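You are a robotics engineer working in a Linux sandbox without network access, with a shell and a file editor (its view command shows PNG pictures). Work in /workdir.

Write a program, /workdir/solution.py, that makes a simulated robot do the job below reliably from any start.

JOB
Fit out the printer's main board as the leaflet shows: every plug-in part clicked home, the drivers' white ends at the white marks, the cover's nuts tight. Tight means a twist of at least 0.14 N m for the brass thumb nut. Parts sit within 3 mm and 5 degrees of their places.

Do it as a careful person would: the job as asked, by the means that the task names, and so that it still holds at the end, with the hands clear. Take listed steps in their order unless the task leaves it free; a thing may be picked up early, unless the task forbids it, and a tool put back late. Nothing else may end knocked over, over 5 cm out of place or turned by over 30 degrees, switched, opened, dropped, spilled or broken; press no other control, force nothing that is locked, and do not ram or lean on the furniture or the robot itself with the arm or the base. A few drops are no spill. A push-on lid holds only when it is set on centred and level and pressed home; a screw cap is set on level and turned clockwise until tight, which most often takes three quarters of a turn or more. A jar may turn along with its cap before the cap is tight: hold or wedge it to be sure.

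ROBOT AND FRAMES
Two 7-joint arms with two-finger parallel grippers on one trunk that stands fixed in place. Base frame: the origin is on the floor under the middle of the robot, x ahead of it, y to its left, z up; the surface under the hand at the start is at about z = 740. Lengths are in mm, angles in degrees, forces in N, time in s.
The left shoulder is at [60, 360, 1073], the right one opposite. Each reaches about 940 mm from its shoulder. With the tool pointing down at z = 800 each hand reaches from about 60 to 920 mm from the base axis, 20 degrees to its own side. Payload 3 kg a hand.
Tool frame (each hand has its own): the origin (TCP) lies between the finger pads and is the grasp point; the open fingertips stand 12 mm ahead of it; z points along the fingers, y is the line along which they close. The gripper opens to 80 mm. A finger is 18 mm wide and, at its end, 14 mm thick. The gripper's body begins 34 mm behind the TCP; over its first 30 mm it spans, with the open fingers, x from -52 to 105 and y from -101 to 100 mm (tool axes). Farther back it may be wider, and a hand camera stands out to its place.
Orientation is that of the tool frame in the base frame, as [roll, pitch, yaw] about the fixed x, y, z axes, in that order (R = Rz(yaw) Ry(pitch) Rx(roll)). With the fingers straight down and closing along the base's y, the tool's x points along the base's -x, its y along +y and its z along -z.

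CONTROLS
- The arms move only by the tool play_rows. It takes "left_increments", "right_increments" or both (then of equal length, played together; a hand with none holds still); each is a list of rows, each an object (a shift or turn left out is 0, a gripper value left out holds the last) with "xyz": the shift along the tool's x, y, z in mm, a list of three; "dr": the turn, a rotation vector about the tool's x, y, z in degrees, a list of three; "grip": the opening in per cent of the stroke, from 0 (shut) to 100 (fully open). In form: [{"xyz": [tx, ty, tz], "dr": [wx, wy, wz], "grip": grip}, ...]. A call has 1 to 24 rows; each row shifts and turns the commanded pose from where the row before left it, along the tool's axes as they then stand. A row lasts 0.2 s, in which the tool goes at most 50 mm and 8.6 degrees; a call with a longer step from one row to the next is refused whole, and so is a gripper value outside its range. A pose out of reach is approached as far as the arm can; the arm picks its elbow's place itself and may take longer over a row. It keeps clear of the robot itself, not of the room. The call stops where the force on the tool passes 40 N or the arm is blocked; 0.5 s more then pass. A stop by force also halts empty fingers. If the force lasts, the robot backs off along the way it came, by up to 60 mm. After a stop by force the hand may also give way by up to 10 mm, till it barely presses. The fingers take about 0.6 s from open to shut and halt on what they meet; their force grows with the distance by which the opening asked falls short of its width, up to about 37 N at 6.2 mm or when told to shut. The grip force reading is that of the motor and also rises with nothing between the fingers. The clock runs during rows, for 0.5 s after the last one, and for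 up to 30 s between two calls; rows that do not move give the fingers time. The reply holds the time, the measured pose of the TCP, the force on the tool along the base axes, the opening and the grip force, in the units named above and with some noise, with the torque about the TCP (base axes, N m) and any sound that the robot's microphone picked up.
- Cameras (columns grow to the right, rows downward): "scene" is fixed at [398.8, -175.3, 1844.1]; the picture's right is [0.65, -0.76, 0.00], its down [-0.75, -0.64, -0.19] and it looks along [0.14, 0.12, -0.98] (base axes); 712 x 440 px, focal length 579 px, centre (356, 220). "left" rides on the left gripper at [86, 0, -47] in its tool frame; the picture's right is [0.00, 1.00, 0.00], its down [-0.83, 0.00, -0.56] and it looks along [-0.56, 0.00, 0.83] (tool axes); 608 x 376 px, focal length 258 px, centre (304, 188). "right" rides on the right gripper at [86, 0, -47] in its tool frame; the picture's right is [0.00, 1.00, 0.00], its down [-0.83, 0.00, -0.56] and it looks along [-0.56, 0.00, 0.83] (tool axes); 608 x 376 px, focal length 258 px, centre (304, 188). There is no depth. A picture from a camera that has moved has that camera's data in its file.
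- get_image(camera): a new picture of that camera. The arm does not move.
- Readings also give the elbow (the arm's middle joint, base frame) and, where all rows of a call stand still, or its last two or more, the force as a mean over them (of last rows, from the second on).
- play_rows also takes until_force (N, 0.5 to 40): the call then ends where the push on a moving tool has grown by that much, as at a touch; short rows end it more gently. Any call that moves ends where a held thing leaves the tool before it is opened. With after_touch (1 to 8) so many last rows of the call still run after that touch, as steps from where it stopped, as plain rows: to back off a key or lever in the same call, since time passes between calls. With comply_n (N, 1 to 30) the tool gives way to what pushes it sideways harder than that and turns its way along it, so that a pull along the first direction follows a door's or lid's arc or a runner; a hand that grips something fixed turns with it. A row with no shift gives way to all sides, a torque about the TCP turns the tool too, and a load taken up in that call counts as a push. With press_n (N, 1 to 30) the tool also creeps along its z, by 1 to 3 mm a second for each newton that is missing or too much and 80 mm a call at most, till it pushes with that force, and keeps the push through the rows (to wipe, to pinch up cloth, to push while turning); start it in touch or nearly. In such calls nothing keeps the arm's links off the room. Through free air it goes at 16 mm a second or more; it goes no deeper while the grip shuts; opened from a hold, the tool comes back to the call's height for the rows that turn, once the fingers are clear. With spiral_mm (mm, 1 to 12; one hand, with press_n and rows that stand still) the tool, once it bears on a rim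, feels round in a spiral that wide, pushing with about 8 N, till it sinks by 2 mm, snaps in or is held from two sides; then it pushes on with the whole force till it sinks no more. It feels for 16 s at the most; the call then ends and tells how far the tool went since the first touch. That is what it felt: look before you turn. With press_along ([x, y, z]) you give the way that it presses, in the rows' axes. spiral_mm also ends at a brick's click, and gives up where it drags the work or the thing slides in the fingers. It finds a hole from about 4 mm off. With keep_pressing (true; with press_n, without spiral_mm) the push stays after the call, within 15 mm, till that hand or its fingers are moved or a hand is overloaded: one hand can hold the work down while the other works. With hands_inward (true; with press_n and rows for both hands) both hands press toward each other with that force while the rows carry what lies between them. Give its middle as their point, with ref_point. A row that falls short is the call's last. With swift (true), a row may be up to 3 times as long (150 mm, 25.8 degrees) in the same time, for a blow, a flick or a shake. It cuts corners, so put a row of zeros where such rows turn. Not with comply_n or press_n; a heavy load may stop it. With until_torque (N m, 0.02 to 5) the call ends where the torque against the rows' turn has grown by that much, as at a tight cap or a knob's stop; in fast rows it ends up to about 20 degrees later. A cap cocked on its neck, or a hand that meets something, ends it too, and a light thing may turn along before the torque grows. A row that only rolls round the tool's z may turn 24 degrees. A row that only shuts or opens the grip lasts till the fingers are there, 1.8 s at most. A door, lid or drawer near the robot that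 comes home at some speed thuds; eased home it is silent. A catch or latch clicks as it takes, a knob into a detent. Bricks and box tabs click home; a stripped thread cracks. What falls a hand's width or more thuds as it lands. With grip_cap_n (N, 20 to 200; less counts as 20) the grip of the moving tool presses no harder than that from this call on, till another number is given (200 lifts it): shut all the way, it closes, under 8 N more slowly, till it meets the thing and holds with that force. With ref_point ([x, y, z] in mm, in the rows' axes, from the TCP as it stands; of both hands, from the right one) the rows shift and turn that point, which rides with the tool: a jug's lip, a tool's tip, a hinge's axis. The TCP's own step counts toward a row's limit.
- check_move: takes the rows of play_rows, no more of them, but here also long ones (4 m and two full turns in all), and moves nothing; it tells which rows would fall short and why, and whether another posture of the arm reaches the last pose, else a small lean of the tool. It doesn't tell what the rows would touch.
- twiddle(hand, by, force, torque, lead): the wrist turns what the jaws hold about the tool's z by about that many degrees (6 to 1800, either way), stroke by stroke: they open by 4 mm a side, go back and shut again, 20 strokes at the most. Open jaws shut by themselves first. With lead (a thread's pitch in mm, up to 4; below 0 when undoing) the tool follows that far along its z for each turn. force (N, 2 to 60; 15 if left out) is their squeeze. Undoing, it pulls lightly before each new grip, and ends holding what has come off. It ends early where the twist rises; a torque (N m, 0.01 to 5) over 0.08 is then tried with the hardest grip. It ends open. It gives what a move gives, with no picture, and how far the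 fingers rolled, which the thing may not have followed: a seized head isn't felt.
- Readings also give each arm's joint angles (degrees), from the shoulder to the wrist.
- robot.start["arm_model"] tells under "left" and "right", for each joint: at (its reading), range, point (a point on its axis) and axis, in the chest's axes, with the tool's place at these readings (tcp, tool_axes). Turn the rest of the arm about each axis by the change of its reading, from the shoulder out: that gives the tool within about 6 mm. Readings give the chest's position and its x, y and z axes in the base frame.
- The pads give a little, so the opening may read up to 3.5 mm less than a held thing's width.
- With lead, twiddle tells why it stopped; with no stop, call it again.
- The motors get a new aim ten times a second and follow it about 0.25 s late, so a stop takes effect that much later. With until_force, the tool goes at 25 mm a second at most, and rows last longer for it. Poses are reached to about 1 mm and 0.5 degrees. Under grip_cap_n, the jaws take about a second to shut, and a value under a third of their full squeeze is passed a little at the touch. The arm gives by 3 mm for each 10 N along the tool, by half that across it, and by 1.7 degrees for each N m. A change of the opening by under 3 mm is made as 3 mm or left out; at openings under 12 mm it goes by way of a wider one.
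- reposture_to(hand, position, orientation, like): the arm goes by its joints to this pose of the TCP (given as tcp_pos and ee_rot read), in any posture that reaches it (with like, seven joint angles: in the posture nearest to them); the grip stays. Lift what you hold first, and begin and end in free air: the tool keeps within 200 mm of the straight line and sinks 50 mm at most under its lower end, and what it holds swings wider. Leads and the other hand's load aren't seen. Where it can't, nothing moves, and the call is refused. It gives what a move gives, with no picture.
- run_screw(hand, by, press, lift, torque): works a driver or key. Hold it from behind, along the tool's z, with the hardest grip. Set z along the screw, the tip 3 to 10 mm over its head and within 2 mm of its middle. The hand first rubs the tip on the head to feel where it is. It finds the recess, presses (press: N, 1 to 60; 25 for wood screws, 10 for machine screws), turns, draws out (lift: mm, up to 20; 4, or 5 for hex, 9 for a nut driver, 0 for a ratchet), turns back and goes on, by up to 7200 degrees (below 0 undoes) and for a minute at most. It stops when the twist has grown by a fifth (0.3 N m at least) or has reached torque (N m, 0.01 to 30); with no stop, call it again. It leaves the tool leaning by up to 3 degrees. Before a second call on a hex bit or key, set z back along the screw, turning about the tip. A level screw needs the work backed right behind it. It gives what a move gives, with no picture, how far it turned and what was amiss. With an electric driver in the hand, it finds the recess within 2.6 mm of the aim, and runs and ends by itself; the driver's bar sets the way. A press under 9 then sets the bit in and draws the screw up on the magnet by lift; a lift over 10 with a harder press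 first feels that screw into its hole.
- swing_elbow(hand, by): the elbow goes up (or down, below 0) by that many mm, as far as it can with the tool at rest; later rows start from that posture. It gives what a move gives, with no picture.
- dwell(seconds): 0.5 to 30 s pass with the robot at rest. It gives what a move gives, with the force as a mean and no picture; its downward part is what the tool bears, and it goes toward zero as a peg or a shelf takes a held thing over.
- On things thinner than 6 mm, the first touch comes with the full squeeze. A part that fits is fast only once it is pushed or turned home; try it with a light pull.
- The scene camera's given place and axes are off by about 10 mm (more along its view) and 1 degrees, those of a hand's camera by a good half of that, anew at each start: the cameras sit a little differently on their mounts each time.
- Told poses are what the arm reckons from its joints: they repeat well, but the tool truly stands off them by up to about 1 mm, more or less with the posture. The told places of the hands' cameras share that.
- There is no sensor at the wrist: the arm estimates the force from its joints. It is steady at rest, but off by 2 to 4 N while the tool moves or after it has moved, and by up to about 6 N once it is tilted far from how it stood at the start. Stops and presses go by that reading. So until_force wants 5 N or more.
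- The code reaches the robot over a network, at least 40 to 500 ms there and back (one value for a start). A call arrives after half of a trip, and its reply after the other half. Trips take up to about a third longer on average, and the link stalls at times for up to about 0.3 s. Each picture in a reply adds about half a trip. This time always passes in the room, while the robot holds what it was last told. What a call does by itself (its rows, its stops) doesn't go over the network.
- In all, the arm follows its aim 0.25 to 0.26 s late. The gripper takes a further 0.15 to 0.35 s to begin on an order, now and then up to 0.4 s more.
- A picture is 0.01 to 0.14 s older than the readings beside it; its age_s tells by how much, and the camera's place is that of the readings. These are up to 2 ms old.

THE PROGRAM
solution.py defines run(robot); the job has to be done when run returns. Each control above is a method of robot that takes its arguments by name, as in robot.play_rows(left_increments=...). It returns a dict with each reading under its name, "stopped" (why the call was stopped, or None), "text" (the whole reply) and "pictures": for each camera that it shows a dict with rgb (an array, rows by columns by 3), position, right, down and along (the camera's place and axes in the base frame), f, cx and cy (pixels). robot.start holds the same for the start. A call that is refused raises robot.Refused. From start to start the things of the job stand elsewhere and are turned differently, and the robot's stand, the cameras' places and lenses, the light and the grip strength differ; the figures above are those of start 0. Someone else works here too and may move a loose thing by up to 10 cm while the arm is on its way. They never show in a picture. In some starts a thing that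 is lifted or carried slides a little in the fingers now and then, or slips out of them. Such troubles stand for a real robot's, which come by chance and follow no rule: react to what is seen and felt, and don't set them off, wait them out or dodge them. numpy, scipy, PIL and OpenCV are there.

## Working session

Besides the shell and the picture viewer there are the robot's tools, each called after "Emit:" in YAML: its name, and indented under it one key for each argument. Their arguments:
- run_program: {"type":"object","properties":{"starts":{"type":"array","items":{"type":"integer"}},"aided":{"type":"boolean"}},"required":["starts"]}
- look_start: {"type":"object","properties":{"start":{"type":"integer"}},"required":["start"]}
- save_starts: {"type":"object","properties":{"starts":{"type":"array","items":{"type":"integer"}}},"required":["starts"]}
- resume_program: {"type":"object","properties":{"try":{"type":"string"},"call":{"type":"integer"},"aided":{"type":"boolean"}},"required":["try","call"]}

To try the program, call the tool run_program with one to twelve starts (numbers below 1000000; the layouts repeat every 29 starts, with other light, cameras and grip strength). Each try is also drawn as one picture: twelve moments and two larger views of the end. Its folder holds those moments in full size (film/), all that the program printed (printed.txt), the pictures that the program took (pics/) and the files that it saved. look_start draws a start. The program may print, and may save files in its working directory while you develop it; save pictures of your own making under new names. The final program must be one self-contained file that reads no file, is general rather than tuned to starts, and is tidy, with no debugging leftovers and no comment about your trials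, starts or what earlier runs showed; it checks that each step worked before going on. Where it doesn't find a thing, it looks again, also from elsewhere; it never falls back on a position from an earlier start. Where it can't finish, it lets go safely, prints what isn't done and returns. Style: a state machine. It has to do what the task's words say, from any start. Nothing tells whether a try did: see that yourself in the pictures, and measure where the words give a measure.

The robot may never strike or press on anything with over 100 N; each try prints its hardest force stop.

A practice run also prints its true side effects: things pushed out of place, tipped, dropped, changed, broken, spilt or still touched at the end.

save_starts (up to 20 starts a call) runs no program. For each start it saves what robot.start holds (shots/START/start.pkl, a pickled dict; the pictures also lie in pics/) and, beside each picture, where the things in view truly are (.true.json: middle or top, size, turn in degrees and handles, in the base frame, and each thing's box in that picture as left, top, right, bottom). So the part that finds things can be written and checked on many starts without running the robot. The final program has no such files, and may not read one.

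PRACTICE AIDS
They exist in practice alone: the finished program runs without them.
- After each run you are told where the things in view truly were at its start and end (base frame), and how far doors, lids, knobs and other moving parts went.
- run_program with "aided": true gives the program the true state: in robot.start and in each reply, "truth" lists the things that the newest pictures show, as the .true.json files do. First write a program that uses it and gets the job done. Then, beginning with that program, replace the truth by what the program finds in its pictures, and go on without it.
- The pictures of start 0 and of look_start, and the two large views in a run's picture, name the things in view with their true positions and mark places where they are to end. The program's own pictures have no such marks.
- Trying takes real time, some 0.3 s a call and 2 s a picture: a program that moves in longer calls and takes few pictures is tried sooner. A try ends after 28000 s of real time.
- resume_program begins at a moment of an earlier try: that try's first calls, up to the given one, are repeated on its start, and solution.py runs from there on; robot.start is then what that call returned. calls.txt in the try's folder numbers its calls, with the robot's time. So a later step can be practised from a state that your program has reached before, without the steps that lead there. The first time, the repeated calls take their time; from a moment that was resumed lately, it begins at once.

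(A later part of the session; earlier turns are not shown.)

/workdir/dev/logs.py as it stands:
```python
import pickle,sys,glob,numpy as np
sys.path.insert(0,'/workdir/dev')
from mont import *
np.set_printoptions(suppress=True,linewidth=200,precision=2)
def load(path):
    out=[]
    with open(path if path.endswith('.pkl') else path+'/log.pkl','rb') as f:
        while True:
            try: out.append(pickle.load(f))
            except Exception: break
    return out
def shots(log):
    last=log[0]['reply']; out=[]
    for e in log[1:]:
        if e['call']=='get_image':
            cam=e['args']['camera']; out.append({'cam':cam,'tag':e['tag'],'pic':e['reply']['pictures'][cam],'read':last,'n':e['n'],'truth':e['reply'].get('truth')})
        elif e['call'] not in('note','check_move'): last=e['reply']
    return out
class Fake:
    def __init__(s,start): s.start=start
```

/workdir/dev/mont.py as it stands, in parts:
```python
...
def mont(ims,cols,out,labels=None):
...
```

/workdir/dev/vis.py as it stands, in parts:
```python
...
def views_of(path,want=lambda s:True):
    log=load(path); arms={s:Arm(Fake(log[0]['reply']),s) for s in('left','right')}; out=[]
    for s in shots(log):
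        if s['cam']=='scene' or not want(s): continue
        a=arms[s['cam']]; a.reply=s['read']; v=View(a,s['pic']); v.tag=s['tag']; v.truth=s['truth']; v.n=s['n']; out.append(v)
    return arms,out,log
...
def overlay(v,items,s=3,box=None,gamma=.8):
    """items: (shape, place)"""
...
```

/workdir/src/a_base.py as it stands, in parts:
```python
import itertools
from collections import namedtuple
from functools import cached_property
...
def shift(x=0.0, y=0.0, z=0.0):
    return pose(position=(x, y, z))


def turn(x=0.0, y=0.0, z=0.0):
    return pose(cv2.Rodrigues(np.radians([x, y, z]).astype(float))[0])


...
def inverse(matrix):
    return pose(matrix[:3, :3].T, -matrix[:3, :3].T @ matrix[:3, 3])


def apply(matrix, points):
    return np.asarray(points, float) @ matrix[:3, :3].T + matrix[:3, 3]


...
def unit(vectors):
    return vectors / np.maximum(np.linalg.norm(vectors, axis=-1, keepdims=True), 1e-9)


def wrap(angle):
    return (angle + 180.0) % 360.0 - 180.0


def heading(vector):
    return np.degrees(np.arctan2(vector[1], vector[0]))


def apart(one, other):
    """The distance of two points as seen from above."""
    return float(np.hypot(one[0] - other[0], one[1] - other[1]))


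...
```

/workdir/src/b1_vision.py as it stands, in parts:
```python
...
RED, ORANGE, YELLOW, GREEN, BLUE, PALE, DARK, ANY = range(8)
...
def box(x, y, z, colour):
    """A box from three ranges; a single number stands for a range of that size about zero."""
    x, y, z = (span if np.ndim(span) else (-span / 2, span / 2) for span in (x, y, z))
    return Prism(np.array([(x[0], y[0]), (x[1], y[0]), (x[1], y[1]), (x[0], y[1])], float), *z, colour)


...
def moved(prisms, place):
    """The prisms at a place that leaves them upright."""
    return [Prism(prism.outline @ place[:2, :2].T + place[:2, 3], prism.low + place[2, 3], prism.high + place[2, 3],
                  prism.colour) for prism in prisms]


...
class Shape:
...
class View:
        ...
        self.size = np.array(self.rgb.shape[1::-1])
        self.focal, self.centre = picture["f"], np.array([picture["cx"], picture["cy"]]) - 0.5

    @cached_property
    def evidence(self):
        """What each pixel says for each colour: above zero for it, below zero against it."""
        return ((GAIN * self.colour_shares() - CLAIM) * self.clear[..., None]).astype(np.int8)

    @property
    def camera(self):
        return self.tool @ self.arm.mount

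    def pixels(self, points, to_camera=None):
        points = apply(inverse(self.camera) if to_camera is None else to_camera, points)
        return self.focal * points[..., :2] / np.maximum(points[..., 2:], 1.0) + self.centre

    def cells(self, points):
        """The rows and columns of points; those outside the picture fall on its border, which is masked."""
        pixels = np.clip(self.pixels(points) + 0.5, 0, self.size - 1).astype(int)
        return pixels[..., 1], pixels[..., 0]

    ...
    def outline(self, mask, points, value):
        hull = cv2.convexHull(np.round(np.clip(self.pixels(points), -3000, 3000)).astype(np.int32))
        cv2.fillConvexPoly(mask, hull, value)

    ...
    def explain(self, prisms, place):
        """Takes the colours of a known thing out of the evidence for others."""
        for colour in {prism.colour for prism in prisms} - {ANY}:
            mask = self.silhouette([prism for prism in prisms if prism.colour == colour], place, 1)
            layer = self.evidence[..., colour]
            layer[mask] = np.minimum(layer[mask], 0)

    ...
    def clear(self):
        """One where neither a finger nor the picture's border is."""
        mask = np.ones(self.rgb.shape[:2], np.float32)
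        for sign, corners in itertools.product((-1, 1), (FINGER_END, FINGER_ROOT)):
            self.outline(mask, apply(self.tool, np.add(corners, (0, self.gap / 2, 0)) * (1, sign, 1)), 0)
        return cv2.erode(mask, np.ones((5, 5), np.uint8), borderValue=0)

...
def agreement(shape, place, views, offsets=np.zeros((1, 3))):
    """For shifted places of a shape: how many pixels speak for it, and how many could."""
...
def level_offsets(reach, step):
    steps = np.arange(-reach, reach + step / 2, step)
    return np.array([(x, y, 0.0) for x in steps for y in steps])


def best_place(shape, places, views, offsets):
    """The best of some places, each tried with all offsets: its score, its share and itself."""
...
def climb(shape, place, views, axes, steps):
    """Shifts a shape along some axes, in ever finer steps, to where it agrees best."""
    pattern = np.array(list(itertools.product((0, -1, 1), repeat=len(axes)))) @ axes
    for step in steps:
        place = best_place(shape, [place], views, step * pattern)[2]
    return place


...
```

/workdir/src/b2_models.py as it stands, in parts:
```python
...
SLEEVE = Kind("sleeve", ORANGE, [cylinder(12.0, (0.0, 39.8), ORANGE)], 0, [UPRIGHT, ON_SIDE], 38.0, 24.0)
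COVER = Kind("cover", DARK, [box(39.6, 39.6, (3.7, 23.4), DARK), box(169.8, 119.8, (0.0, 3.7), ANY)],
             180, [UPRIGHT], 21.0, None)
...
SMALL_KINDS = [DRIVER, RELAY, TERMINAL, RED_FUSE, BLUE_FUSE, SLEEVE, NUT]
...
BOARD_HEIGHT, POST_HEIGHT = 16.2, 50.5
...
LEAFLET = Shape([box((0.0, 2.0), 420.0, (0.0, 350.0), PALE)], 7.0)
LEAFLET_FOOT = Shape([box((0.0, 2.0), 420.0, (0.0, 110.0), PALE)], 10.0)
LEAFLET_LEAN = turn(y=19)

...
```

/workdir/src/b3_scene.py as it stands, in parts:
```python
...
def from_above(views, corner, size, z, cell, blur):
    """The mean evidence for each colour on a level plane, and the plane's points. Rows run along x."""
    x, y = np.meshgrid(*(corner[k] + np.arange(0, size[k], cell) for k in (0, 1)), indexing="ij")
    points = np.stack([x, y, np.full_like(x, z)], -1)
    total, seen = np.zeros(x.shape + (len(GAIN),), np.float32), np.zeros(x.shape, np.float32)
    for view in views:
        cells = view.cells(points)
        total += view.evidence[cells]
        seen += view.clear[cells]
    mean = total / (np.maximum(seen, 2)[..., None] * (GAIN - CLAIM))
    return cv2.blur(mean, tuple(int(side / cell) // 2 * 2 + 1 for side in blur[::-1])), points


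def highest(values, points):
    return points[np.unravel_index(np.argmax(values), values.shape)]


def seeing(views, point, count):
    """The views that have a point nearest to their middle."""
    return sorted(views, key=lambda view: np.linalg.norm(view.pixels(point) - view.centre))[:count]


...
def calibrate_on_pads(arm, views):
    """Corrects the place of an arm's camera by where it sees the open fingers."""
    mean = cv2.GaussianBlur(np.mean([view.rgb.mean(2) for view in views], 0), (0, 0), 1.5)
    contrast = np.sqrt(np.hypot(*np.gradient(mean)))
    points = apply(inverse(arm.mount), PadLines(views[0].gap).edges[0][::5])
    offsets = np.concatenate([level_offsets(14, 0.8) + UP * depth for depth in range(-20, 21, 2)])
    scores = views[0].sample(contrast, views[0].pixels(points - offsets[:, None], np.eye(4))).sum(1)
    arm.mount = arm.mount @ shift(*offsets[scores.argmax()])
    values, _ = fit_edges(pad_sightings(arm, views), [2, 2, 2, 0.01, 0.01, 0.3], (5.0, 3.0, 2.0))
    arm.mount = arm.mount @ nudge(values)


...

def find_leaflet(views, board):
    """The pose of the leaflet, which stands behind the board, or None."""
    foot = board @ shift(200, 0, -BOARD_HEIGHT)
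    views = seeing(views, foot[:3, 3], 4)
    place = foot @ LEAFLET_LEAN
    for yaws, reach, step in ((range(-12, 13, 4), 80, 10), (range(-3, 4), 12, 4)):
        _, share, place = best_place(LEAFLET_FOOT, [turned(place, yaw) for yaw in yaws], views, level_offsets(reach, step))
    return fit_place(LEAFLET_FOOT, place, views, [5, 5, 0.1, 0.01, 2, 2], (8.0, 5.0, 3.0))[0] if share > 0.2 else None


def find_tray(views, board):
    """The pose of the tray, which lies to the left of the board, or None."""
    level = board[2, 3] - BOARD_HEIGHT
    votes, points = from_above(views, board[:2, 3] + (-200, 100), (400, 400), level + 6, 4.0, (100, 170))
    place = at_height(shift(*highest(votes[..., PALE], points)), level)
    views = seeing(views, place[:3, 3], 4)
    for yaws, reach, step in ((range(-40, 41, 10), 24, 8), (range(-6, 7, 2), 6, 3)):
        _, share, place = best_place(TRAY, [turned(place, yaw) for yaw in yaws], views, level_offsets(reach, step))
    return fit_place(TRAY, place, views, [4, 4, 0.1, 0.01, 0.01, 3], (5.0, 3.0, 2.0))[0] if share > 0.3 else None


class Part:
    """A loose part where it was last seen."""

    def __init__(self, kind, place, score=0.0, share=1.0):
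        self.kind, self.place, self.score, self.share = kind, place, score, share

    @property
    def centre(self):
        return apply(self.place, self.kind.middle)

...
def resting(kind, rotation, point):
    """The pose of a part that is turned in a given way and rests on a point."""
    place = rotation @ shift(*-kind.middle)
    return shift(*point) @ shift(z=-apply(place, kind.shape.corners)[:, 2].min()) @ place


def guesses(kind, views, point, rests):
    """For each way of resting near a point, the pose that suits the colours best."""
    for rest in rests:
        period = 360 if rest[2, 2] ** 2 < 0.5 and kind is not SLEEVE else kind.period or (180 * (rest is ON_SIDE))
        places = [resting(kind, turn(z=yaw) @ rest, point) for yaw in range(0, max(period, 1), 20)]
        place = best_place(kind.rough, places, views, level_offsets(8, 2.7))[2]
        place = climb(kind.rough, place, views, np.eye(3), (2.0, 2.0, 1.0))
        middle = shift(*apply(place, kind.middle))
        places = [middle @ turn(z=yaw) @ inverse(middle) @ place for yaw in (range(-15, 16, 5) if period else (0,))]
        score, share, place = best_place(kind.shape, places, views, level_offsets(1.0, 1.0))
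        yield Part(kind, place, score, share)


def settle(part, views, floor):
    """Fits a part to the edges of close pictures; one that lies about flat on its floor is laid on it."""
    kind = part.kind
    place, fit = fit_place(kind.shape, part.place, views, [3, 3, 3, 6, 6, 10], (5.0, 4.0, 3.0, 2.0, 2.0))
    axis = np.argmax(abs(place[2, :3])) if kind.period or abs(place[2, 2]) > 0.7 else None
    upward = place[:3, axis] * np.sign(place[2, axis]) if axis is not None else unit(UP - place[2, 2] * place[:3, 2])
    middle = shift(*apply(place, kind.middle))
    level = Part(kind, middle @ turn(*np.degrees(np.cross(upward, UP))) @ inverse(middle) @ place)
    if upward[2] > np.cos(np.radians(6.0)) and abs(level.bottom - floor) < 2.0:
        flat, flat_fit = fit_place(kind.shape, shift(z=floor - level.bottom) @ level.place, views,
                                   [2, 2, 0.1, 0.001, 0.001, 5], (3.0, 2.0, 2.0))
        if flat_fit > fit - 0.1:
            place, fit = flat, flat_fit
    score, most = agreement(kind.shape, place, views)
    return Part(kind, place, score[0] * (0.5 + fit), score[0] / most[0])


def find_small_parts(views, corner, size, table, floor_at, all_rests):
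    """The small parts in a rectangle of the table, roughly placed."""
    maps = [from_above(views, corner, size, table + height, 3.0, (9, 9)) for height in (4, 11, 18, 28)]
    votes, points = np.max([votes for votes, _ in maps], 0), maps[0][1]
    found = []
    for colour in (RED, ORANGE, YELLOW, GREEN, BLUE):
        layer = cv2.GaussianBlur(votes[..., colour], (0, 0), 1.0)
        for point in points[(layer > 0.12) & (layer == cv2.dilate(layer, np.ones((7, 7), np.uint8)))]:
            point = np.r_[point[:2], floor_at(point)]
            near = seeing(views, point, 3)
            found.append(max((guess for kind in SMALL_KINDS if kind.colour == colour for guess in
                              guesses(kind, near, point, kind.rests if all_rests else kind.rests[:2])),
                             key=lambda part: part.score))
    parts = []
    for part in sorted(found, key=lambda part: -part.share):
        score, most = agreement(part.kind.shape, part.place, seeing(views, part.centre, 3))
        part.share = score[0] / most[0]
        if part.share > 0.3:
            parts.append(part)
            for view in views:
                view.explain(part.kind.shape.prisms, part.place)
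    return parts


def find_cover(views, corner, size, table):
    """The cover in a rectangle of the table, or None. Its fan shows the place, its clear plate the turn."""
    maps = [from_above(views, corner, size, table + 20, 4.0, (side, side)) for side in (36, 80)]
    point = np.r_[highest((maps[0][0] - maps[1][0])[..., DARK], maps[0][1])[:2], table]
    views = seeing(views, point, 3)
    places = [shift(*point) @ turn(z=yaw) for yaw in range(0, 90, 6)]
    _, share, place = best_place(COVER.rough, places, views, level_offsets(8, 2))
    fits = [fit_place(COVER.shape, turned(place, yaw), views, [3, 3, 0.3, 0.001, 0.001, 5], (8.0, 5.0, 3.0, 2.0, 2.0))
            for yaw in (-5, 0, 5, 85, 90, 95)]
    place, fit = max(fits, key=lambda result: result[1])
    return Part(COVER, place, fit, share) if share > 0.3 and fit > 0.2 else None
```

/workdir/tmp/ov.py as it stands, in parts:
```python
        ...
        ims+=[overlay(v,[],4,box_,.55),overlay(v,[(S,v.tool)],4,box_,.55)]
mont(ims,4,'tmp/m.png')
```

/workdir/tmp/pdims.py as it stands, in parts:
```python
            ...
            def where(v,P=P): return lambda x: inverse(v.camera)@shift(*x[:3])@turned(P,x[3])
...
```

```bash
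cd /workdir; sed -i 's/level_offsets(14, 0.8) + UP \* depth for depth in range(-20, 21, 2)/level_offsets(18, 0.9) + UP * depth for depth in range(-30, 31, 2)/' src/b3_scene.py
cat > src/b4_world.py <<'E'


# ---------------------------------------------------------------------------------------------
# What is known of the table
# ---------------------------------------------------------------------------------------------

class World:
    """The board with what is fitted to it, the tray, the leaflet and the loose parts."""

    def __init__(self, board, views):
        self.board, self.table = board, board[2, 3] - BOARD_HEIGHT
        self.leaflet, self.tray = find_leaflet(views, board), find_tray(views, board)
        if self.leaflet is None:
            self.leaflet = board @ shift(170, 0, -BOARD_HEIGHT) @ LEAFLET_LEAN
        self.fitted, self.parts = [], []
        self.assembly = BOARD

    def add_fitted(self, kind, place):
        self.fitted += moved(kind.shape.prisms, place)
        self.assembly = Shape(BOARD.prisms + self.fitted, 3.0)

    def furniture(self):
        """The shapes and poses of all that is not a loose part."""
        things = [(self.assembly, self.board), (LEAFLET, self.leaflet), (TRAY, self.tray)]
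        return [(shape, place) for shape, place in things if place is not None]

    def floor_at(self, point):
        """The height at which a part would rest at a point."""
        levels = [self.table]
        for shape, place in self.furniture():
            for prism in shape.prisms if shape is not LEAFLET else ():
                local = apply(inverse(place), point)[:2]
                if np.ptp(prism.outline, axis=0).min() > 90 and (abs(local) < prism.outline.max(0)).all():
                    levels.append(place[2, 3] + prism.high)
        return max(levels)

    def before_leaflet(self, point):
        """How far a point of the table lies in front of the leaflet's foot."""
        return (self.leaflet[:2, 3] - point[:2]) @ unit(self.leaflet[:2, 0])

    def in_work_area(self, point):
        beside = abs(apply(inverse(self.leaflet), point)[1]) > 215
        return self.before_leaflet(point) > (-60 if beside else 2) and point[1] > self.board[1, 3] - 480

    def take_in(self, views, corner, size, close):
        """Replaces what is known of the small parts in a rectangle by what the views show there."""
        for view in views:
            view.explain(self.assembly.prisms, self.board)
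        found = find_small_parts(views, corner, size, self, close)

        def in_sight(part):
            inside = (abs(part.centre[:2] - corner - np.divide(size, 2)) < np.divide(size, 2) - 8).all()
            return inside and all(view.clear[view.cells(part.centre)] for view in views) if close else inside

        self.parts = found + [part for part in self.parts if part.kind is COVER or not (
            in_sight(part) or any(apart(part.centre, other.centre) < 10 for other in found))]

    def survey(self, views):
        """Finds all loose parts anew."""
        corner = np.array([280.0, self.board[1, 3] - 490])
        size = (self.leaflet[0, 3] + 70 - corner[0], 1100)
        self.parts = []
        self.take_in(views, corner, size, close=False)
        for view in views:
            view.explain([prism for part in self.parts for prism in ()], self.board)
        cover = find_cover(views, corner, size, self)
        self.parts += [cover] if cover else []
E
python - <<'E'
s=open('/workdir/src/b3_scene.py').read()
s=s.replace('''def find_small_parts(views, corner, size, table, floor_at, all_rests):''','''def find_small_parts(views, corner, size, world, all_rests):''')
s=s.replace("from_above(views, corner, size, table + height, 3.0, (9, 9))","from_above(views, corner, size, world.table + height, 3.0, (9, 9))")
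s=s.replace('''            point = np.r_[point[:2], floor_at(point)]
''','''            if not world.in_work_area(point):
                continue
            point = np.r_[point[:2], world.floor_at(point)]
''')
s=s.replace('''def find_cover(views, corner, size, table):''','''def find_cover(views, corner, size, world):''')
s=s.replace('''    maps = [from_above(views, corner, size, table + 20, 4.0, (side, side)) for side in (36, 80)]
    point = np.r_[highest((maps[0][0] - maps[1][0])[..., DARK], maps[0][1])[:2], table]
''','''    (inner, points), (outer, _) = (from_above(views, corner, size, world.table + 20, 4.0, (side, side)) for side in (36, 80))
    allowed = world.in_work_area(points) & (abs(apply(inverse(world.board), points)[..., :2]) > (70, 95)).any(-1)
    point = np.r_[highest((inner - outer)[..., DARK] * allowed, points)[:2], world.table]
''')
open('/workdir/src/b3_scene.py','w').write(s)
s=open('/workdir/src/b4_world.py').read()
s=s.replace('''        return (self.leaflet[:2, 3] - point[:2]) @ unit(self.leaflet[:2, 0])

    def in_work_area(self, point):
        beside = abs(apply(inverse(self.leaflet), point)[1]) > 215
        return self.before_leaflet(point) > (-60 if beside else 2) and point[1] > self.board[1, 3] - 480
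''','''        return (self.leaflet[:2, 3] - point[..., :2]) @ unit(self.leaflet[:2, 0])

    def in_work_area(self, points):
        beside = abs(apply(inverse(self.leaflet), points)[..., 1]) > 215
        return (self.before_leaflet(points) > np.where(beside, -60, 2)) & (points[..., 1] > self.board[1, 3] - 480)
''')
s=s.replace('''        for view in views:
            view.explain([prism for part in self.parts for prism in ()], self.board)
''','')
open('/workdir/src/b4_world.py','w').write(s)
E
cat >> dev/vis.py <<'E'
NAMES={'motor driver':DRIVER,'terminal block':TERMINAL,'yellow relay':RELAY,'red fuse':RED_FUSE,'blue fuse':BLUE_FUSE,'brass thumb nut':NUT,'spacer sleeve':SLEEVE,'fan cover':COVER}
def bbox_centre(p):
    c=p.kind.shape.corners; return apply(p.place,(c.min(0)+c.max(0))/2)
def tilt(p): return np.degrees(np.arccos(np.clip(p.place[2,2],-1,1)))
def yaw_true(p):
    return heading(p.place[:3,0]) if tilt(p)<45 else heading(p.place[:3,2])
E
cat > tmp/surv.py <<'E'
import sys; sys.path.insert(0,'dev')
from vis import *
res=pickle.load(open('tmp/cal3.pkl','rb')); ims=[]; W={}
for st in [0,2,4,6,7,13,16,20,22,23,25,27]:
    arms,V,log=views_of(f'runs/014_start{st}',lambda s:s['tag']=='survey')
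    for s,a in arms.items(): a.mount=res[st,s][0]
    t=time.time(); w=World(res[st,'right'][1],V); t1=time.time()-t; w.survey(V); t2=time.time()-t-t1
    b=w.board[:3,3]
    print(st,'leaf',(w.leaflet[:3,3]-b).round(),round(heading(w.leaflet[:3,0]),1),round(np.degrees(np.arccos(w.leaflet[2,2])),1),'tray',w.tray is not None and ((w.tray[:3,3]-b).round(),round(heading(w.tray[:3,0]),1)),'%.1f %.1f'%(t1,t2),len(w.parts))
    left=list(w.parts); errs=[]
    for t in log[0]['reply']['truth']:
        if t['name'] not in NAMES: continue
        k=NAMES[t['name']]; c=np.array(t['centre']); p=min(left,key=lambda p:apart(bbox_centre(p),c))
        e=bbox_centre(p)-c
        if apart(e,[0,0])>12 or p.kind is not k: print('   MISSING',t['name'],c,t['tilt'],p.kind.name,e.round()); continue
        left.remove(p); dy=wrap((yaw_true(p)-t['yaw'])*360/k.period)*k.period/360 if k.period else 0
        if 'fuse' in t['name']: dy=wrap(yaw_true(p)-t['yaw'])
        errs.append(np.r_[e,dy,p.share])
        if np.linalg.norm(e)>3.5 or abs(dy)>15 or abs(tilt(p)-t['tilt'])>20 or p.share<.5: print('   off',t['name'],c,t['tilt'],e.round(1),round(dy),round(tilt(p)),'%.2f'%p.share)
    print('   rms',np.sqrt((np.array(errs)**2).mean(0)),'extra',[(p.kind.name,(p.centre-b).round().astype(int).tolist(),round(p.share,2)) for p in left])
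    W[st]=(w.leaflet,w.tray)
pickle.dump(W,open('tmp/furn.pkl','wb'))
E
export OMP_NUM_THREADS=1 OPENBLAS_NUM_THREADS=1; python tmp/surv.py
```

```text
0 leaf [219.  -4. -14.] -1.7 24.9 tray (array([100., 234., -16.]), np.float64(0.2)) 0.8 2.0 19
   off brass thumb nut [512. 133. 748.] 0 [0.8 0.2 3. ] 0 180 0.93
   rms [0.63 0.58 1.4  1.2  0.85] extra [('nut', [-45, 131, -6], np.float64(0.98)), ('nut', [7, 153, -7], np.float64(0.94)), ('nut', [-38, 176, -8], np.float64(0.93))]
2 leaf [254.  -3. -16.] 2.4 18.8 tray (array([103., 197., -16.]), np.float64(-0.4)) 0.5 2.3 22
   off spacer sleeve [ 754. -225.  760.] 0 [ 0.4 -1.5  3.5] 0 0 0.91
   off red fuse [754.  82. 749.] 90 [ 9.1  4.9 -2.3] -179 90 0.76
   off brass thumb nut [603. 244. 748.] 0 [1.1 0.8 5. ] 0 180 0.90
   rms [ 2.53  1.36  1.98 44.81  0.87] extra [('nut', [-101, 147, -8], np.float64(0.92)), ('nut', [13, 241, -4], np.float64(0.89)), ('nut', [25, 157, -7], np.float64(0.85)), ('terminal block', [231, -60, -9], np.float64(0.69)), ('terminal block', [203, 144, -5], np.float64(0.36)), ('terminal block', [238, 2, -14], np.float64(0.3))]
4 leaf [196.  21. -16.] 2.3 18.9 tray (array([ 99., 234., -16.]), np.float64(0.3)) 0.5 2.5 19
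   off brass thumb nut [689. 353. 748.] 0 [-0.9 -0.5  4. ] 0 180 0.94
   rms [1.05 0.79 1.44 1.97 0.88] extra [('nut', [18, 162, -6], np.float64(0.94)), ('nut', [-155, 16, -5], np.float64(0.93)), ('nut', [-189, 141, -6], np.float64(0.9))]
6 leaf [191. -22. -18.] -1.8 10.6 tray (array([ 97., 236., -16.]), np.float64(0.0)) 0.8 2.7 18
   MISSING spacer sleeve [905.  98. 760.] 0 nut [-261.  -41.  -12.]
   off motor driver [516.  73. 751.] 0 [ 2.4  0.5 -3.8] -3 0 0.83
   off brass thumb nut [624. 190. 748.] 0 [0.1 0.2 4. ] 0 180 0.88
   rms [0.97 0.67 1.63 3.2  0.87] extra [('nut', [-22, 273, -5], np.float64(0.95)), ('nut', [-22, 165, -6], np.float64(0.93)), ('nut', [14, 227, -5], np.float64(0.93))]
7 leaf [204.  14. -18.] 0.0 10.8 tray (array([100., 235., -16.]), np.float64(0.0)) 0.6 2.3 19
   off blue fuse [ 761. -104.  743.] 90 [-0.2  1.1  1.2] -3 90 0.49
   off brass thumb nut [685. 264. 748.] 0 [ 1.1 -0.5  3.3] 0 180 0.89
   rms [0.64 0.88 1.52 2.   0.82] extra [('nut', [-27, 256, -7], np.float64(0.91)), ('nut', [-70, 242, -6], np.float64(0.91)), ('nut', [-76, 183, -6], np.float64(0.78))]
13 leaf [196. -44. -18.] 4.6 11.4 tray (array([100., 235., -16.]), np.float64(-0.2)) 0.7 3.1 19
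   off blue fuse [710. -35. 747.] 86 [ 0.4  0.6 -0.1] 80 90 0.69
   off brass thumb nut [672. 338. 748.] 0 [ 1.1 -0.4  3.1] 0 180 0.93
   rms [ 0.62  0.36  1.34 20.11  0.88] extra [('nut', [-15, 265, -6], np.float64(0.93)), ('nut', [-105, 191, -6], np.float64(0.93)), ('nut', [22, 187, -8], np.float64(0.92))]
16 leaf [216.   0. -16.] -0.0 19.4 tray (array([100., 235., -16.]), np.float64(0.4)) 0.7 3.1 19
   off blue fuse [ 855. -277.  743.] 90 [ 5.4  1.1 -4.5] -3 90 0.89
   off brass thumb nut [610. 109. 748.] 0 [0.8 0.1 4.6] 0 180 0.90
   rms [1.58 0.86 1.99 2.62 0.86] extra [('nut', [-130, 114, -7], np.float64(0.94)), ('nut', [-23, 232, -8], np.float64(0.93)), ('nut', [88, 117, -8], np.float64(0.9))]
20 leaf [214.   3. -12.] -0.5 29.1 tray (array([100., 236., -16.]), np.float64(-0.0)) 0.7 3.1 19
   off spacer sleeve [891. 266. 760.] 0 [ 4.4 -0.7 -3.3] 0 0 0.84
   off motor driver [514.  62. 751.] 0 [ 2.4  1.  -5.6] -3 0 0.82
   off terminal block [805. -34. 751.] 0 [ 2.8 -1.4 -2.1] -1 0 0.85
   off yellow relay [523.   7. 753.] 0 [ 1.1 -0.4 -5.6] 2 0 0.91
   off brass thumb nut [651. 317. 748.] 0 [0.1 0.3 4.2] 0 180 0.91
   rms [1.69 0.96 2.64 1.41 0.83] extra [('nut', [-89, 219, -6], np.float64(0.92)), ('nut', [-44, 219, -6], np.float64(0.92)), ('nut', [-48, 153, -8], np.float64(0.88))]
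22 leaf [194. -37. -18.] -3.0 11.3 tray (array([ 98., 209., -16.]), np.float64(7.8)) 0.7 2.6 18
   MISSING spacer sleeve [911. 194. 760.] 0 blue fuse [-240. -101.  -15.]
   off motor driver [351.  23. 751.] 0 [ 0.4  2.2 -3.6] 3 0 0.87
   off blue fuse [669.  91. 746.] 93 [ 2.1  1.9 -1. ] -94 90 0.88
   off brass thumb nut [577. 231. 748.] 0 [0.1 0.2 4.2] 0 180 0.89
   rms [ 0.95  1.12  1.93 24.44  0.88] extra [('nut', [-86, 172, -6], np.float64(0.95)), ('nut', [-16, 149, -6], np.float64(0.94)), ('nut', [-3, 286, -5], np.float64(0.88))]
23 leaf [249. -96. -16.] -11.9 19.0 tray (array([ 98., 236., -16.]), np.float64(-0.2)) 0.8 4.6 24
   off spacer sleeve [780.  46. 760.] 0 [ 0.8 -0.8 -5.3] 0 0 0.88
   off spacer sleeve [744. -32. 760.] 0 [ 0.1 -0.8 -4.3] 0 0 0.89
   off red fuse [611.  95. 745.] 90 [-2.3  1.5 -0.9] -94 90 0.75
   off brass thumb nut [627. 318. 748.] 0 [-1.9  0.2  3.3] 0 180 0.91
   rms [ 1.5   0.61  2.28 23.6   0.87] extra [('nut', [-7, 158, -6], np.float64(0.93)), ('nut', [-142, 207, -6], np.float64(0.91)), ('nut', [-66, 222, -6], np.float64(0.9)), ('terminal block', [263, 60, -14], np.float64(0.77)), ('relay', [-122, 608, 2], np.float64(0.56)), ('relay', [-136, 609, -2], np.float64(0.34)), ('terminal block', [244, -59, -7], np.float64(0.5)), ('relay', [-102, 622, 3], np.float64(0.34))]
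25 leaf [251.  -4. -16.] 1.8 19.2 tray (array([ 85., 225., -16.]), np.float64(5.5)) 0.5 3.1 24
   rms [0.72 0.48 1.39 1.89 0.87] extra [('nut', [-20, 251, -5], np.float64(0.94)), ('nut', [-4, 202, -7], np.float64(0.93)), ('nut', [-109, 56, -6], np.float64(0.93)), ('terminal block', [252, 153, -5], np.float64(0.92)), ('sleeve', [243, 612, -8], np.float64(0.86)), ('terminal block', [265, -40, -4], np.float64(0.85)), ('relay', [285, 614, -4], np.float64(0.61)), ('terminal block', [242, 42, -5], np.float64(0.57))]
27 leaf [182. -56. -18.] 2.7 13.7 tray (array([100., 234., -16.]), np.float64(0.4)) 0.5 2.0 19
   off brass thumb nut [627. 108. 748.] 0 [1.1 0.5 3.3] 0 180 0.86
   rms [0.52 0.6  1.42 1.12 0.83] extra [('nut', [-86, 149, -8], np.float64(0.86)), ('nut', [-41, 198, -5], np.float64(0.85)), ('nut', [129, 47, -7], np.float64(0.78))]
```

```bash
cd /workdir; python - <<'E'
s=open('/workdir/src/b3_scene.py').read()
a=s.index('def find_leaflet'); b=s.index('def find_tray')
s=s[:a]+'''def find_leaflet(views, board):
    """The pose of the leaflet, or None. Behind the board, the table ends at the white margin of its foot."""
    votes, points = from_above(views, board[:2, 3] + (80, -350), (260, 700), board[2, 3] - BOARD_HEIGHT, 2.0, (2, 2))
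    pale, middle = votes[..., PALE], np.array(votes.shape[1::-1]) / 2
    lines = []
    for yaw in np.arange(-15.0, 15.1, 0.5):
        to_level = cv2.getRotationMatrix2D(tuple(middle), -yaw, 1.0)
        level = cv2.warpAffine(pale, to_level, pale.shape[::-1], borderMode=cv2.BORDER_REPLICATE)
        bands = cv2.blur(level, (211, 5))
        steps = bands[5:] - bands[:-5]
        row, column = np.unravel_index(steps.argmax(), steps.shape)
        foot = cv2.invertAffineTransform(to_level) @ (column, row + 2.5, 1)
        lines.append((steps[row, column], yaw, points[0, 0] + 2.0 * np.r_[foot[::-1], 0]))
    step, yaw, foot = max(lines, key=lambda line: line[0])
    return shift(*foot) @ turn(z=yaw) @ LEAFLET_LEAN if step > 0.5 else None


'''+s[b:]
a=s.index('def guesses'); b=s.index('def settle')
s=s[:a]+'''def guesses(kinds, views, point, all_rests):
    """Poses of parts resting near a point, the one that suits the colours best first."""
    found = []
    for kind in kinds:
        for rest in kind.rests if all_rests else kind.rests[:2]:
            period = kind.period if rest[2, 2] ** 2 > 0.5 else 180 if kind is SLEEVE else 360
            for first in range(0, max(period, 1), 90):
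                places = [resting(kind, turn(z=yaw) @ rest, point) for yaw in range(first, first + 90, 18 if period else 90)]
                score, share, place = best_place(kind.rough, places, views, level_offsets(8, 2.7))
                found.append((score, kind, period, place))
    parts = []
    for _, kind, period, place in sorted(found, key=lambda item: -item[0])[:8]:
        options = [(climb(kind.rough, shift(z=rise) @ place, views, np.eye(3)[:2], (2.0, 2.0, 1.0)), 1 - 0.03 * rise)
                   for rise in (0, 3, 6)]
        place, trust = max(options, key=lambda option: agreement(kind.rough, option[0], views)[0] * option[1])
        middle = shift(*apply(place, kind.middle))
        places = [middle @ turn(z=yaw) @ inverse(middle) @ place for yaw in (range(-12, 13, 6) if period else (0,))]
        score, share, place = best_place(kind.shape, places, views, level_offsets(1.0, 1.0))
        parts.append(Part(kind, place, score * trust, share))
    return sorted(parts, key=lambda part: -part.score)


def same_colour(colour):
    return [kind for kind in SMALL_KINDS if kind.colour == colour]


'''+s[b:]
s=s.replace('''            near = seeing(views, point, 3)
            found.append(max((guess for kind in SMALL_KINDS if kind.colour == colour for guess in
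                              guesses(kind, near, point, kind.rests if all_rests else kind.rests[:2])),
                             key=lambda part: part.score))
''','''            found.append(guesses(same_colour(colour), seeing(views, point, 3), point, all_rests)[0])
''')
s=s.replace('''    parts = []
    for part in sorted(found, key=lambda part: -part.share):
        score, most = agreement(part.kind.shape, part.place, seeing(views, part.centre, 3))
        part.share = score[0] / most[0]
        if part.share > 0.3:
            parts.append(part)
            for view in views:
                view.explain(part.kind.shape.prisms, part.place)
    return parts
''','''    parts, views = [], [view.copy() for view in views]
    for part in sorted(found, key=lambda part: -part.share):
        score, most = agreement(part.kind.shape, part.place, seeing(views, part.centre, 3))
        if score[0] > 0.3 * most[0] and world.in_work_area(part.centre):
            parts.append(part)
            for view in views:
                view.explain(part.kind.shape.prisms, part.place)
    return parts


def examine(part, views, world):
    """The exact kind and pose of a roughly known small part."""
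    point = np.r_[part.centre[:2], world.floor_at(part.centre)]
    options = guesses(same_colour(part.kind.colour), views, point, True)
    return max((settle(option, views, point[2]) for option in options if option.score > 0.6 * options[0].score),
               key=lambda option: option.score, default=None)
''')
s=s.replace("    return Part(kind, place, score[0] * (0.5 + fit), score[0] / most[0])","    aloft = max(abs(Part(kind, place).bottom - floor) - 1.0, 0.0)\n    return Part(kind, place, score[0] * (0.3 + fit) * (1 - 0.02 * aloft), score[0] / most[0], fit)")
s=s.replace('''    def __init__(self, kind, place, score=0.0, share=1.0):
        self.kind, self.place, self.score, self.share = kind, place, score, share
''','''    def __init__(self, kind, place, score=0.0, share=1.0, fit=0.0):
        self.kind, self.place, self.score, self.share, self.fit = kind, place, score, share, fit
''')
s=s.replace("Part(COVER, place, fit, share) if","Part(COVER, place, share=share, fit=fit) if")
open('/workdir/src/b3_scene.py','w').write(s)
s=open('/workdir/src/b1_vision.py').read()
s=s.replace('''    @property
    def camera(self):''','''    def copy(self):
        """The same view with evidence of its own."""
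        twin = copy.copy(self)
        twin.evidence = self.evidence.copy()
        return twin

    @property
    def camera(self):''')
open('/workdir/src/b1_vision.py','w').write(s)
s=open('/workdir/src/a_base.py').read()
s=s.replace('import itertools\n','import copy\nimport itertools\n')
open('/workdir/src/a_base.py','w').write(s)
s=open('/workdir/src/b2_models.py').read()
s=s.replace("LEAFLET_FOOT = Shape([box((0.0, 2.0), 420.0, (0.0, 110.0), PALE)], 10.0)\n","")
open('/workdir/src/b2_models.py','w').write(s)
s=open('/workdir/src/b4_world.py').read()
s=s.replace('''        beside = abs(apply(inverse(self.leaflet), points)[..., 1]) > 215
        return (self.before_leaflet(points) > np.where(beside, -60, 2)) & (points[..., 1] > self.board[1, 3] - 480)
''','''        beside = apply(inverse(self.leaflet), points)[..., 1] > 220
        across = points[..., 1] - self.board[1, 3]
        return (beside | (self.before_leaflet(points) > 2)) & (across > -480) & (across < 590)
''')
s=s.replace("size = (self.leaflet[0, 3] + 70 - corner[0], 1100)","size = (720, 1100)")
open('/workdir/src/b4_world.py','w').write(s)
E
sed -i 's/round(p.share,2)) for p in left\]/float(round(p.share,2))) for p in left if p.kind is not NUT or p.share<.7 or tilt(p)>5]/; s/w.tray is not None and ((w.tray\[:3,3\]-b).round(),round(heading(w.tray\[:3,0\]),1))/w.tray is not None/' tmp/surv.py
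export OMP_NUM_THREADS=1 OPENBLAS_NUM_THREADS=1; python tmp/surv.py
```

```text
0 leaf [215.  -2. -16.] 0.0 19.0 tray True 0.5 5.7 19
   rms [0.58 0.56 0.79 1.68 0.86] extra []
2 leaf [175.  -7. -16.] 1.0 19.0 tray True 0.4 5.6 19
   rms [1.18 0.59 0.39 2.49 0.86] extra []
4 leaf [194.  19. -16.] 2.0 19.0 tray True 0.4 5.7 19
   rms [0.91 0.68 0.79 1.88 0.88] extra []
6 leaf [188. -25. -16.] -2.0 19.0 tray True 0.4 5.7 19
   rms [0.73 0.6  0.72 2.02 0.87] extra []
7 leaf [201.   8. -16.] 0.0 19.0 tray True 0.4 5.6 19
   off blue fuse [ 761. -104.  743.] 90 [ 1.5  0.3 -1.8] 3 90 0.46
   rms [0.82 0.65 1.47 3.12 0.82] extra []
13 leaf [193. -46. -16.] 5.5 19.0 tray True 0.4 5.3 19
   off blue fuse [710. -35. 747.] 86 [ 0.5  1.2 -2.1] 78 90 0.68
   rms [ 0.5   0.53  0.84 19.56  0.87] extra []
16 leaf [215.   0. -16.] 0.0 19.0 tray True 0.4 5.3 19
   rms [1.06 0.74 0.27 2.3  0.87] extra []
20 leaf [215.   0. -16.] 0.0 19.0 tray True 0.5 4.7 19
   rms [1.02 1.   0.57 1.68 0.82] extra []
22 leaf [191. -37. -16.] -3.5 19.0 tray True 0.3 5.5 19
   off spacer sleeve [911. 194. 760.] 0 [ 3.7  2.2 -0.4] 0 0 0.96
   off blue fuse [669.  91. 746.] 93 [ 2.2  2.2 -4. ] -95 90 0.88
   rms [ 1.38  1.08  1.15 23.88  0.89] extra []
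23 leaf [ 209. -106.  -16.] 0.0 19.0 tray True 0.5 4.4 19
   off red fuse [611.  95. 745.] 90 [-1.8  1.5 -3.9] -90 90 0.71
   rms [ 1.39  0.61  1.71 22.63  0.86] extra []
25 leaf [211.  -8. -16.] 0.0 19.0 tray True 0.3 3.5 19
   rms [0.68 0.69 0.74 2.39 0.87] extra []
27 leaf [180. -58. -16.] 3.0 19.0 tray True 0.3 3.3 19
   rms [0.55 0.48 0.51 2.02 0.83] extra []
```

```bash
cd /workdir; cat > tmp/leaf2.py <<'E'
import sys; sys.path.insert(0,'dev')
from vis import *
res=pickle.load(open('tmp/cal3.pkl','rb')); ims=[]
for st in [0,2,6,13,22,23,27,25]:
    arms,V,log=views_of(f'runs/014_start{st}',lambda s:s['tag']=='survey')
    for s,a in arms.items(): a.mount=res[st,s][0]
    b=res[st,'right'][1]; L=find_leaflet(V,b)
    votes,points=from_above(V,b[:2,3]+(80,-400),(200,800),740,2.,(2,2))
    im=np.repeat(np.clip(128+votes[...,PALE]*127,0,255).astype('uint8')[...,None],3,2).copy()
    for e in(-210,210):
        p=(apply(L,[0,e,0])-points[0,0])/2; cv2.circle(im,(int(p[1]),int(p[0])),3,(255,0,0))
    ims.append(cv2.resize(im,None,fx=2,fy=2))
mont(ims,2,'tmp/m.png',[0,2,6,13,22,23,27,25])
E
python tmp/leaf2.py
```

```text
(no output)
```

View /workdir/tmp/m.png

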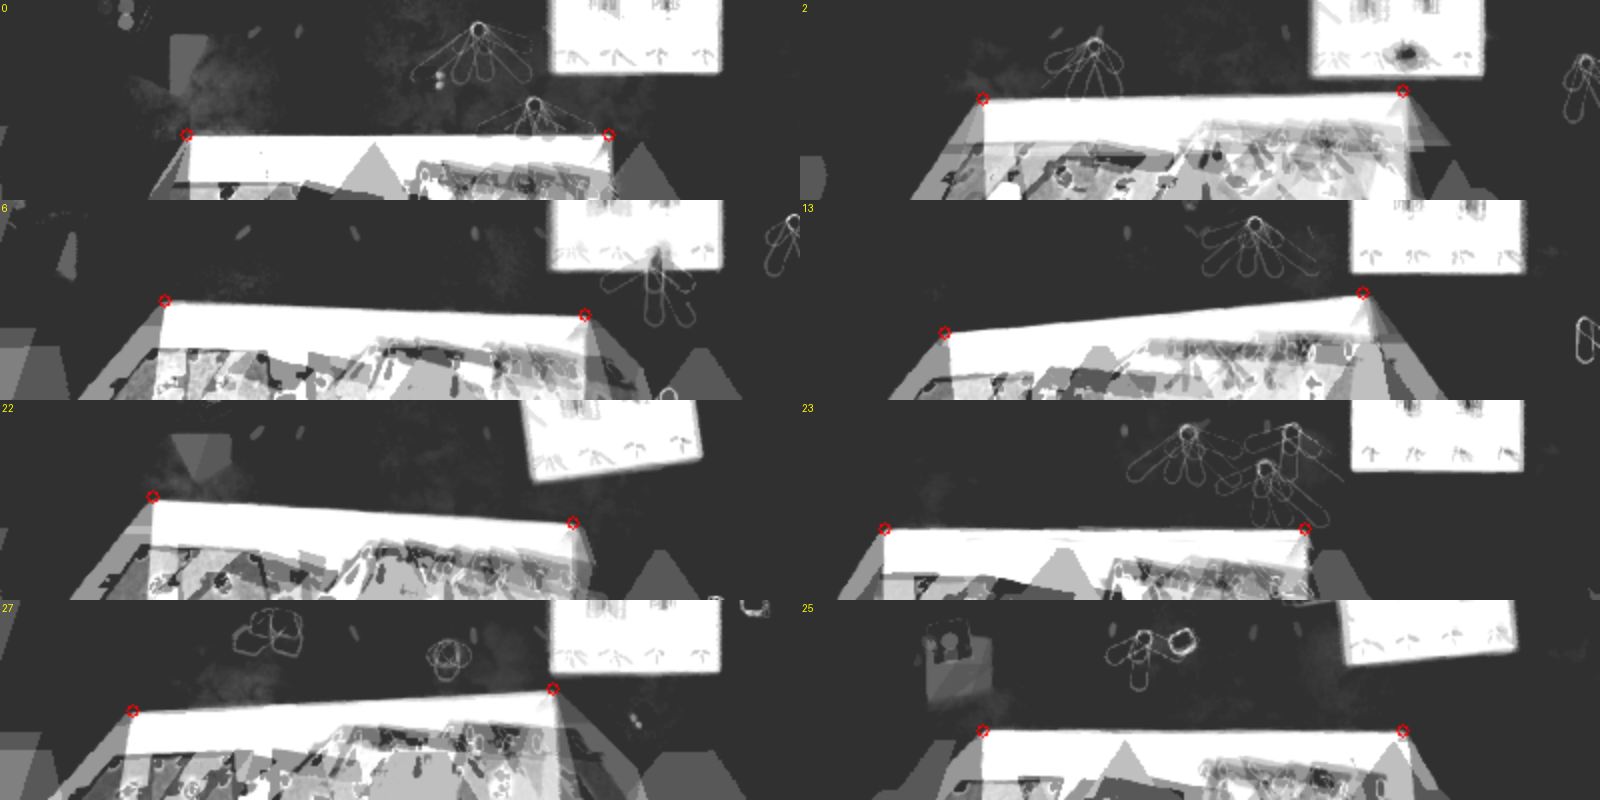

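```bash
cd /workdir; cat > tmp/fine.py <<'E'
import sys; sys.path.insert(0,'dev')
from vis import *
res=pickle.load(open('tmp/cal3.pkl','rb')); ims=[]; E={}; WS={}
for st in [0,2,4,6,7,13,16,20,22,23,25,27]:
    arms,V,log=views_of(f'runs/014_start{st}',lambda s:s['tag']!='cal')
    for s,a in arms.items(): a.mount=res[st,s][0]
    S=[v for v in V if v.tag=='survey']; w=World(res[st,'right'][1],S); w.survey(S); V=[v for v in V if v.tag!='survey']
    for v in V: v.explain(BOARD.prisms,w.board)
    for t in log[0]['reply']['truth']:
        if t['name'] not in NAMES: continue
        k=NAMES[t['name']]; c=np.array(t['centre']); p=min(w.parts,key=lambda p:apart(bbox_centre(p),c))
        vs=[v for v in V if np.linalg.norm(v.camera[:3,3]-c)<240 and v.clear[v.cells(c)] and (abs(v.pixels(c)-[304,170])<[260,150]).all() and any(u['name']==t['name'] and apart(u['centre'],c)<2 for u in v.truth)]
        vs=seeing(vs,c,3)
        if len(vs)<2 or k is COVER: continue
        t0=time.time(); q=examine(p,vs,w); dt=time.time()-t0
        e=bbox_centre(q)-c; dy=wrap((yaw_true(q)-t['yaw'])*360/k.period)*k.period/360 if k.period else 0
        if 'fuse' in t['name']: dy=wrap(yaw_true(q)-t['yaw'])
        E.setdefault(k.name,[]).append(np.r_[e,dy,q.share,q.fit,dt])
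        if q.kind is not k or np.linalg.norm(e)>1.6 or abs(dy)>3 or abs(tilt(q)-t['tilt'])>2 or q.share<.5 or q.fit<.4 or t['foot_top_z'][0]>740.5:
            print(st,t['name'],q.kind.name,c,t['tilt'],len(vs),e.round(1),round(dy),round(tilt(q)),'%.2f %.2f'%(q.share,q.fit))
            for v in vs[:2]:
                u=v.pixels(c).astype(int); ims.append(overlay(v,[(q.kind.shape,q.place)],3,(u[0]-35,u[1]-35,u[0]+35,u[1]+35)))
            p.place=q.place
    WS[st]=dict(board=w.board,leaflet=w.leaflet,tray=w.tray,parts=[(p.kind.name,p.place) for p in w.parts])
for k,e in E.items(): e=np.array(e); print(k,len(e),e.mean(0),e.std(0)[:4],e.min(0)[4:6])
mont(ims[:40],8,'tmp/m.png'); pickle.dump(WS,open('tmp/worlds.pkl','wb'))
E
export OMP_NUM_THREADS=1 OPENBLAS_NUM_THREADS=1; python tmp/fine.py
```

```text
2 motor driver driver [548. 244. 751.] 0 3 [1.3 0.6 0.3] 3 0 0.83 0.51
6 spacer sleeve sleeve [769.  85. 766.] 0 2 [-0.9 -0.1 -0.7] 0 0 0.93 0.89
7 red fuse red fuse [810. 192. 743.] 90 2 [ 1.1 -0.3 -1.8] 0 90 0.96 0.92
7 blue fuse blue fuse [ 761. -104.  743.] 90 3 [ 0.6  0.4 -1.9] -1 90 0.92 0.93
13 blue fuse blue fuse [710. -35. 747.] 86 2 [ 0.   0.8 -0.9] 81 88 0.87 0.85
16 brass thumb nut nut [610. 109. 748.] 0 3 [ 0.1 -0.3 -1.1] 0 8 0.97 0.76
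20 blue fuse blue fuse [795.  56. 743.] 90 2 [ 1.4 -0.  -1.1] 1 90 0.95 0.77
22 blue fuse blue fuse [669.  91. 746.] 93 3 [ 1.  -0.  -0.6] -98 91 0.95 0.75
23 spacer sleeve sleeve [780.  46. 760.] 0 3 [-1.2 -0.4 -1.4] 0 0 0.93 0.94
23 spacer sleeve sleeve [598. 267. 760.] 0 3 [-1.  -0.6 -1.3] 0 0 0.94 0.87
23 spacer sleeve sleeve [744. -32. 760.] 0 3 [-1.2  0.  -1.3] 0 0 0.94 0.83
23 motor driver driver [518. 360. 751.] 0 3 [-1.2 -0.5 -1.5] -1 0 0.88 0.61
23 motor driver driver [573. 315. 751.] 0 3 [-0.4 -0.3 -1.5] 0 0 0.91 0.73
23 motor driver driver [440. 210. 751.] 0 3 [-0.8  0.1 -1.5] 0 0 0.84 0.64
23 motor driver driver [488. 112. 751.] 0 3 [-1.3  0.3 -1.5] 0 0 0.91 0.66
23 motor driver driver [467.  72. 751.] 0 3 [-1.8  0.4 -1.4] -1 0 0.92 0.65
23 red fuse red fuse [611.  95. 745.] 90 3 [-1.5  0.5 -1.2] -90 90 0.79 0.90
23 blue fuse blue fuse [634. 221. 743.] 90 3 [-1.   0.1 -1.8] 0 90 0.94 0.88
23 brass thumb nut nut [627. 318. 748.] 0 3 [-1.8 -0.1 -1. ] 0 8 0.96 0.79
25 blue fuse blue fuse [449.  47. 743.] 90 3 [-0.2  0.1  0. ] -1 93 0.90 0.73
sleeve 40 [-0.07  0.03 -0.51  0.    0.93  0.9   0.09] [0.52 0.37 0.5  0.  ] [0.77 0.5 ]
driver 60 [ 0.03  0.05 -0.66  0.37  0.86  0.67  0.44] [0.58 0.37 0.48 0.83] [0.79 0.49]
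terminal block 24 [ 0.11  0.01 -0.21 -0.26  0.88  0.67  0.3 ] [0.47 0.48 0.45 1.3 ] [0.54 0.49]
red fuse 11 [-0.02 -0.12 -1.09 -8.26  0.91  0.84  0.23] [ 0.7   0.36  0.27 25.79] [0.79 0.58]
blue fuse 9 [ 0.27  0.08 -0.94 -2.01  0.92  0.82  0.36] [ 0.7   0.38  0.62 42.54] [0.87 0.7 ]
relay 11 [ 0.24 -0.03 -0.77 -0.17  0.98  0.81  0.38] [0.5  0.34 0.45 0.64] [0.96 0.66]
nut 12 [ 0.01  0.1  -0.83  0.    0.94  0.74  0.38] [0.67 0.47 0.27 0.  ] [0.73 0.56]
```

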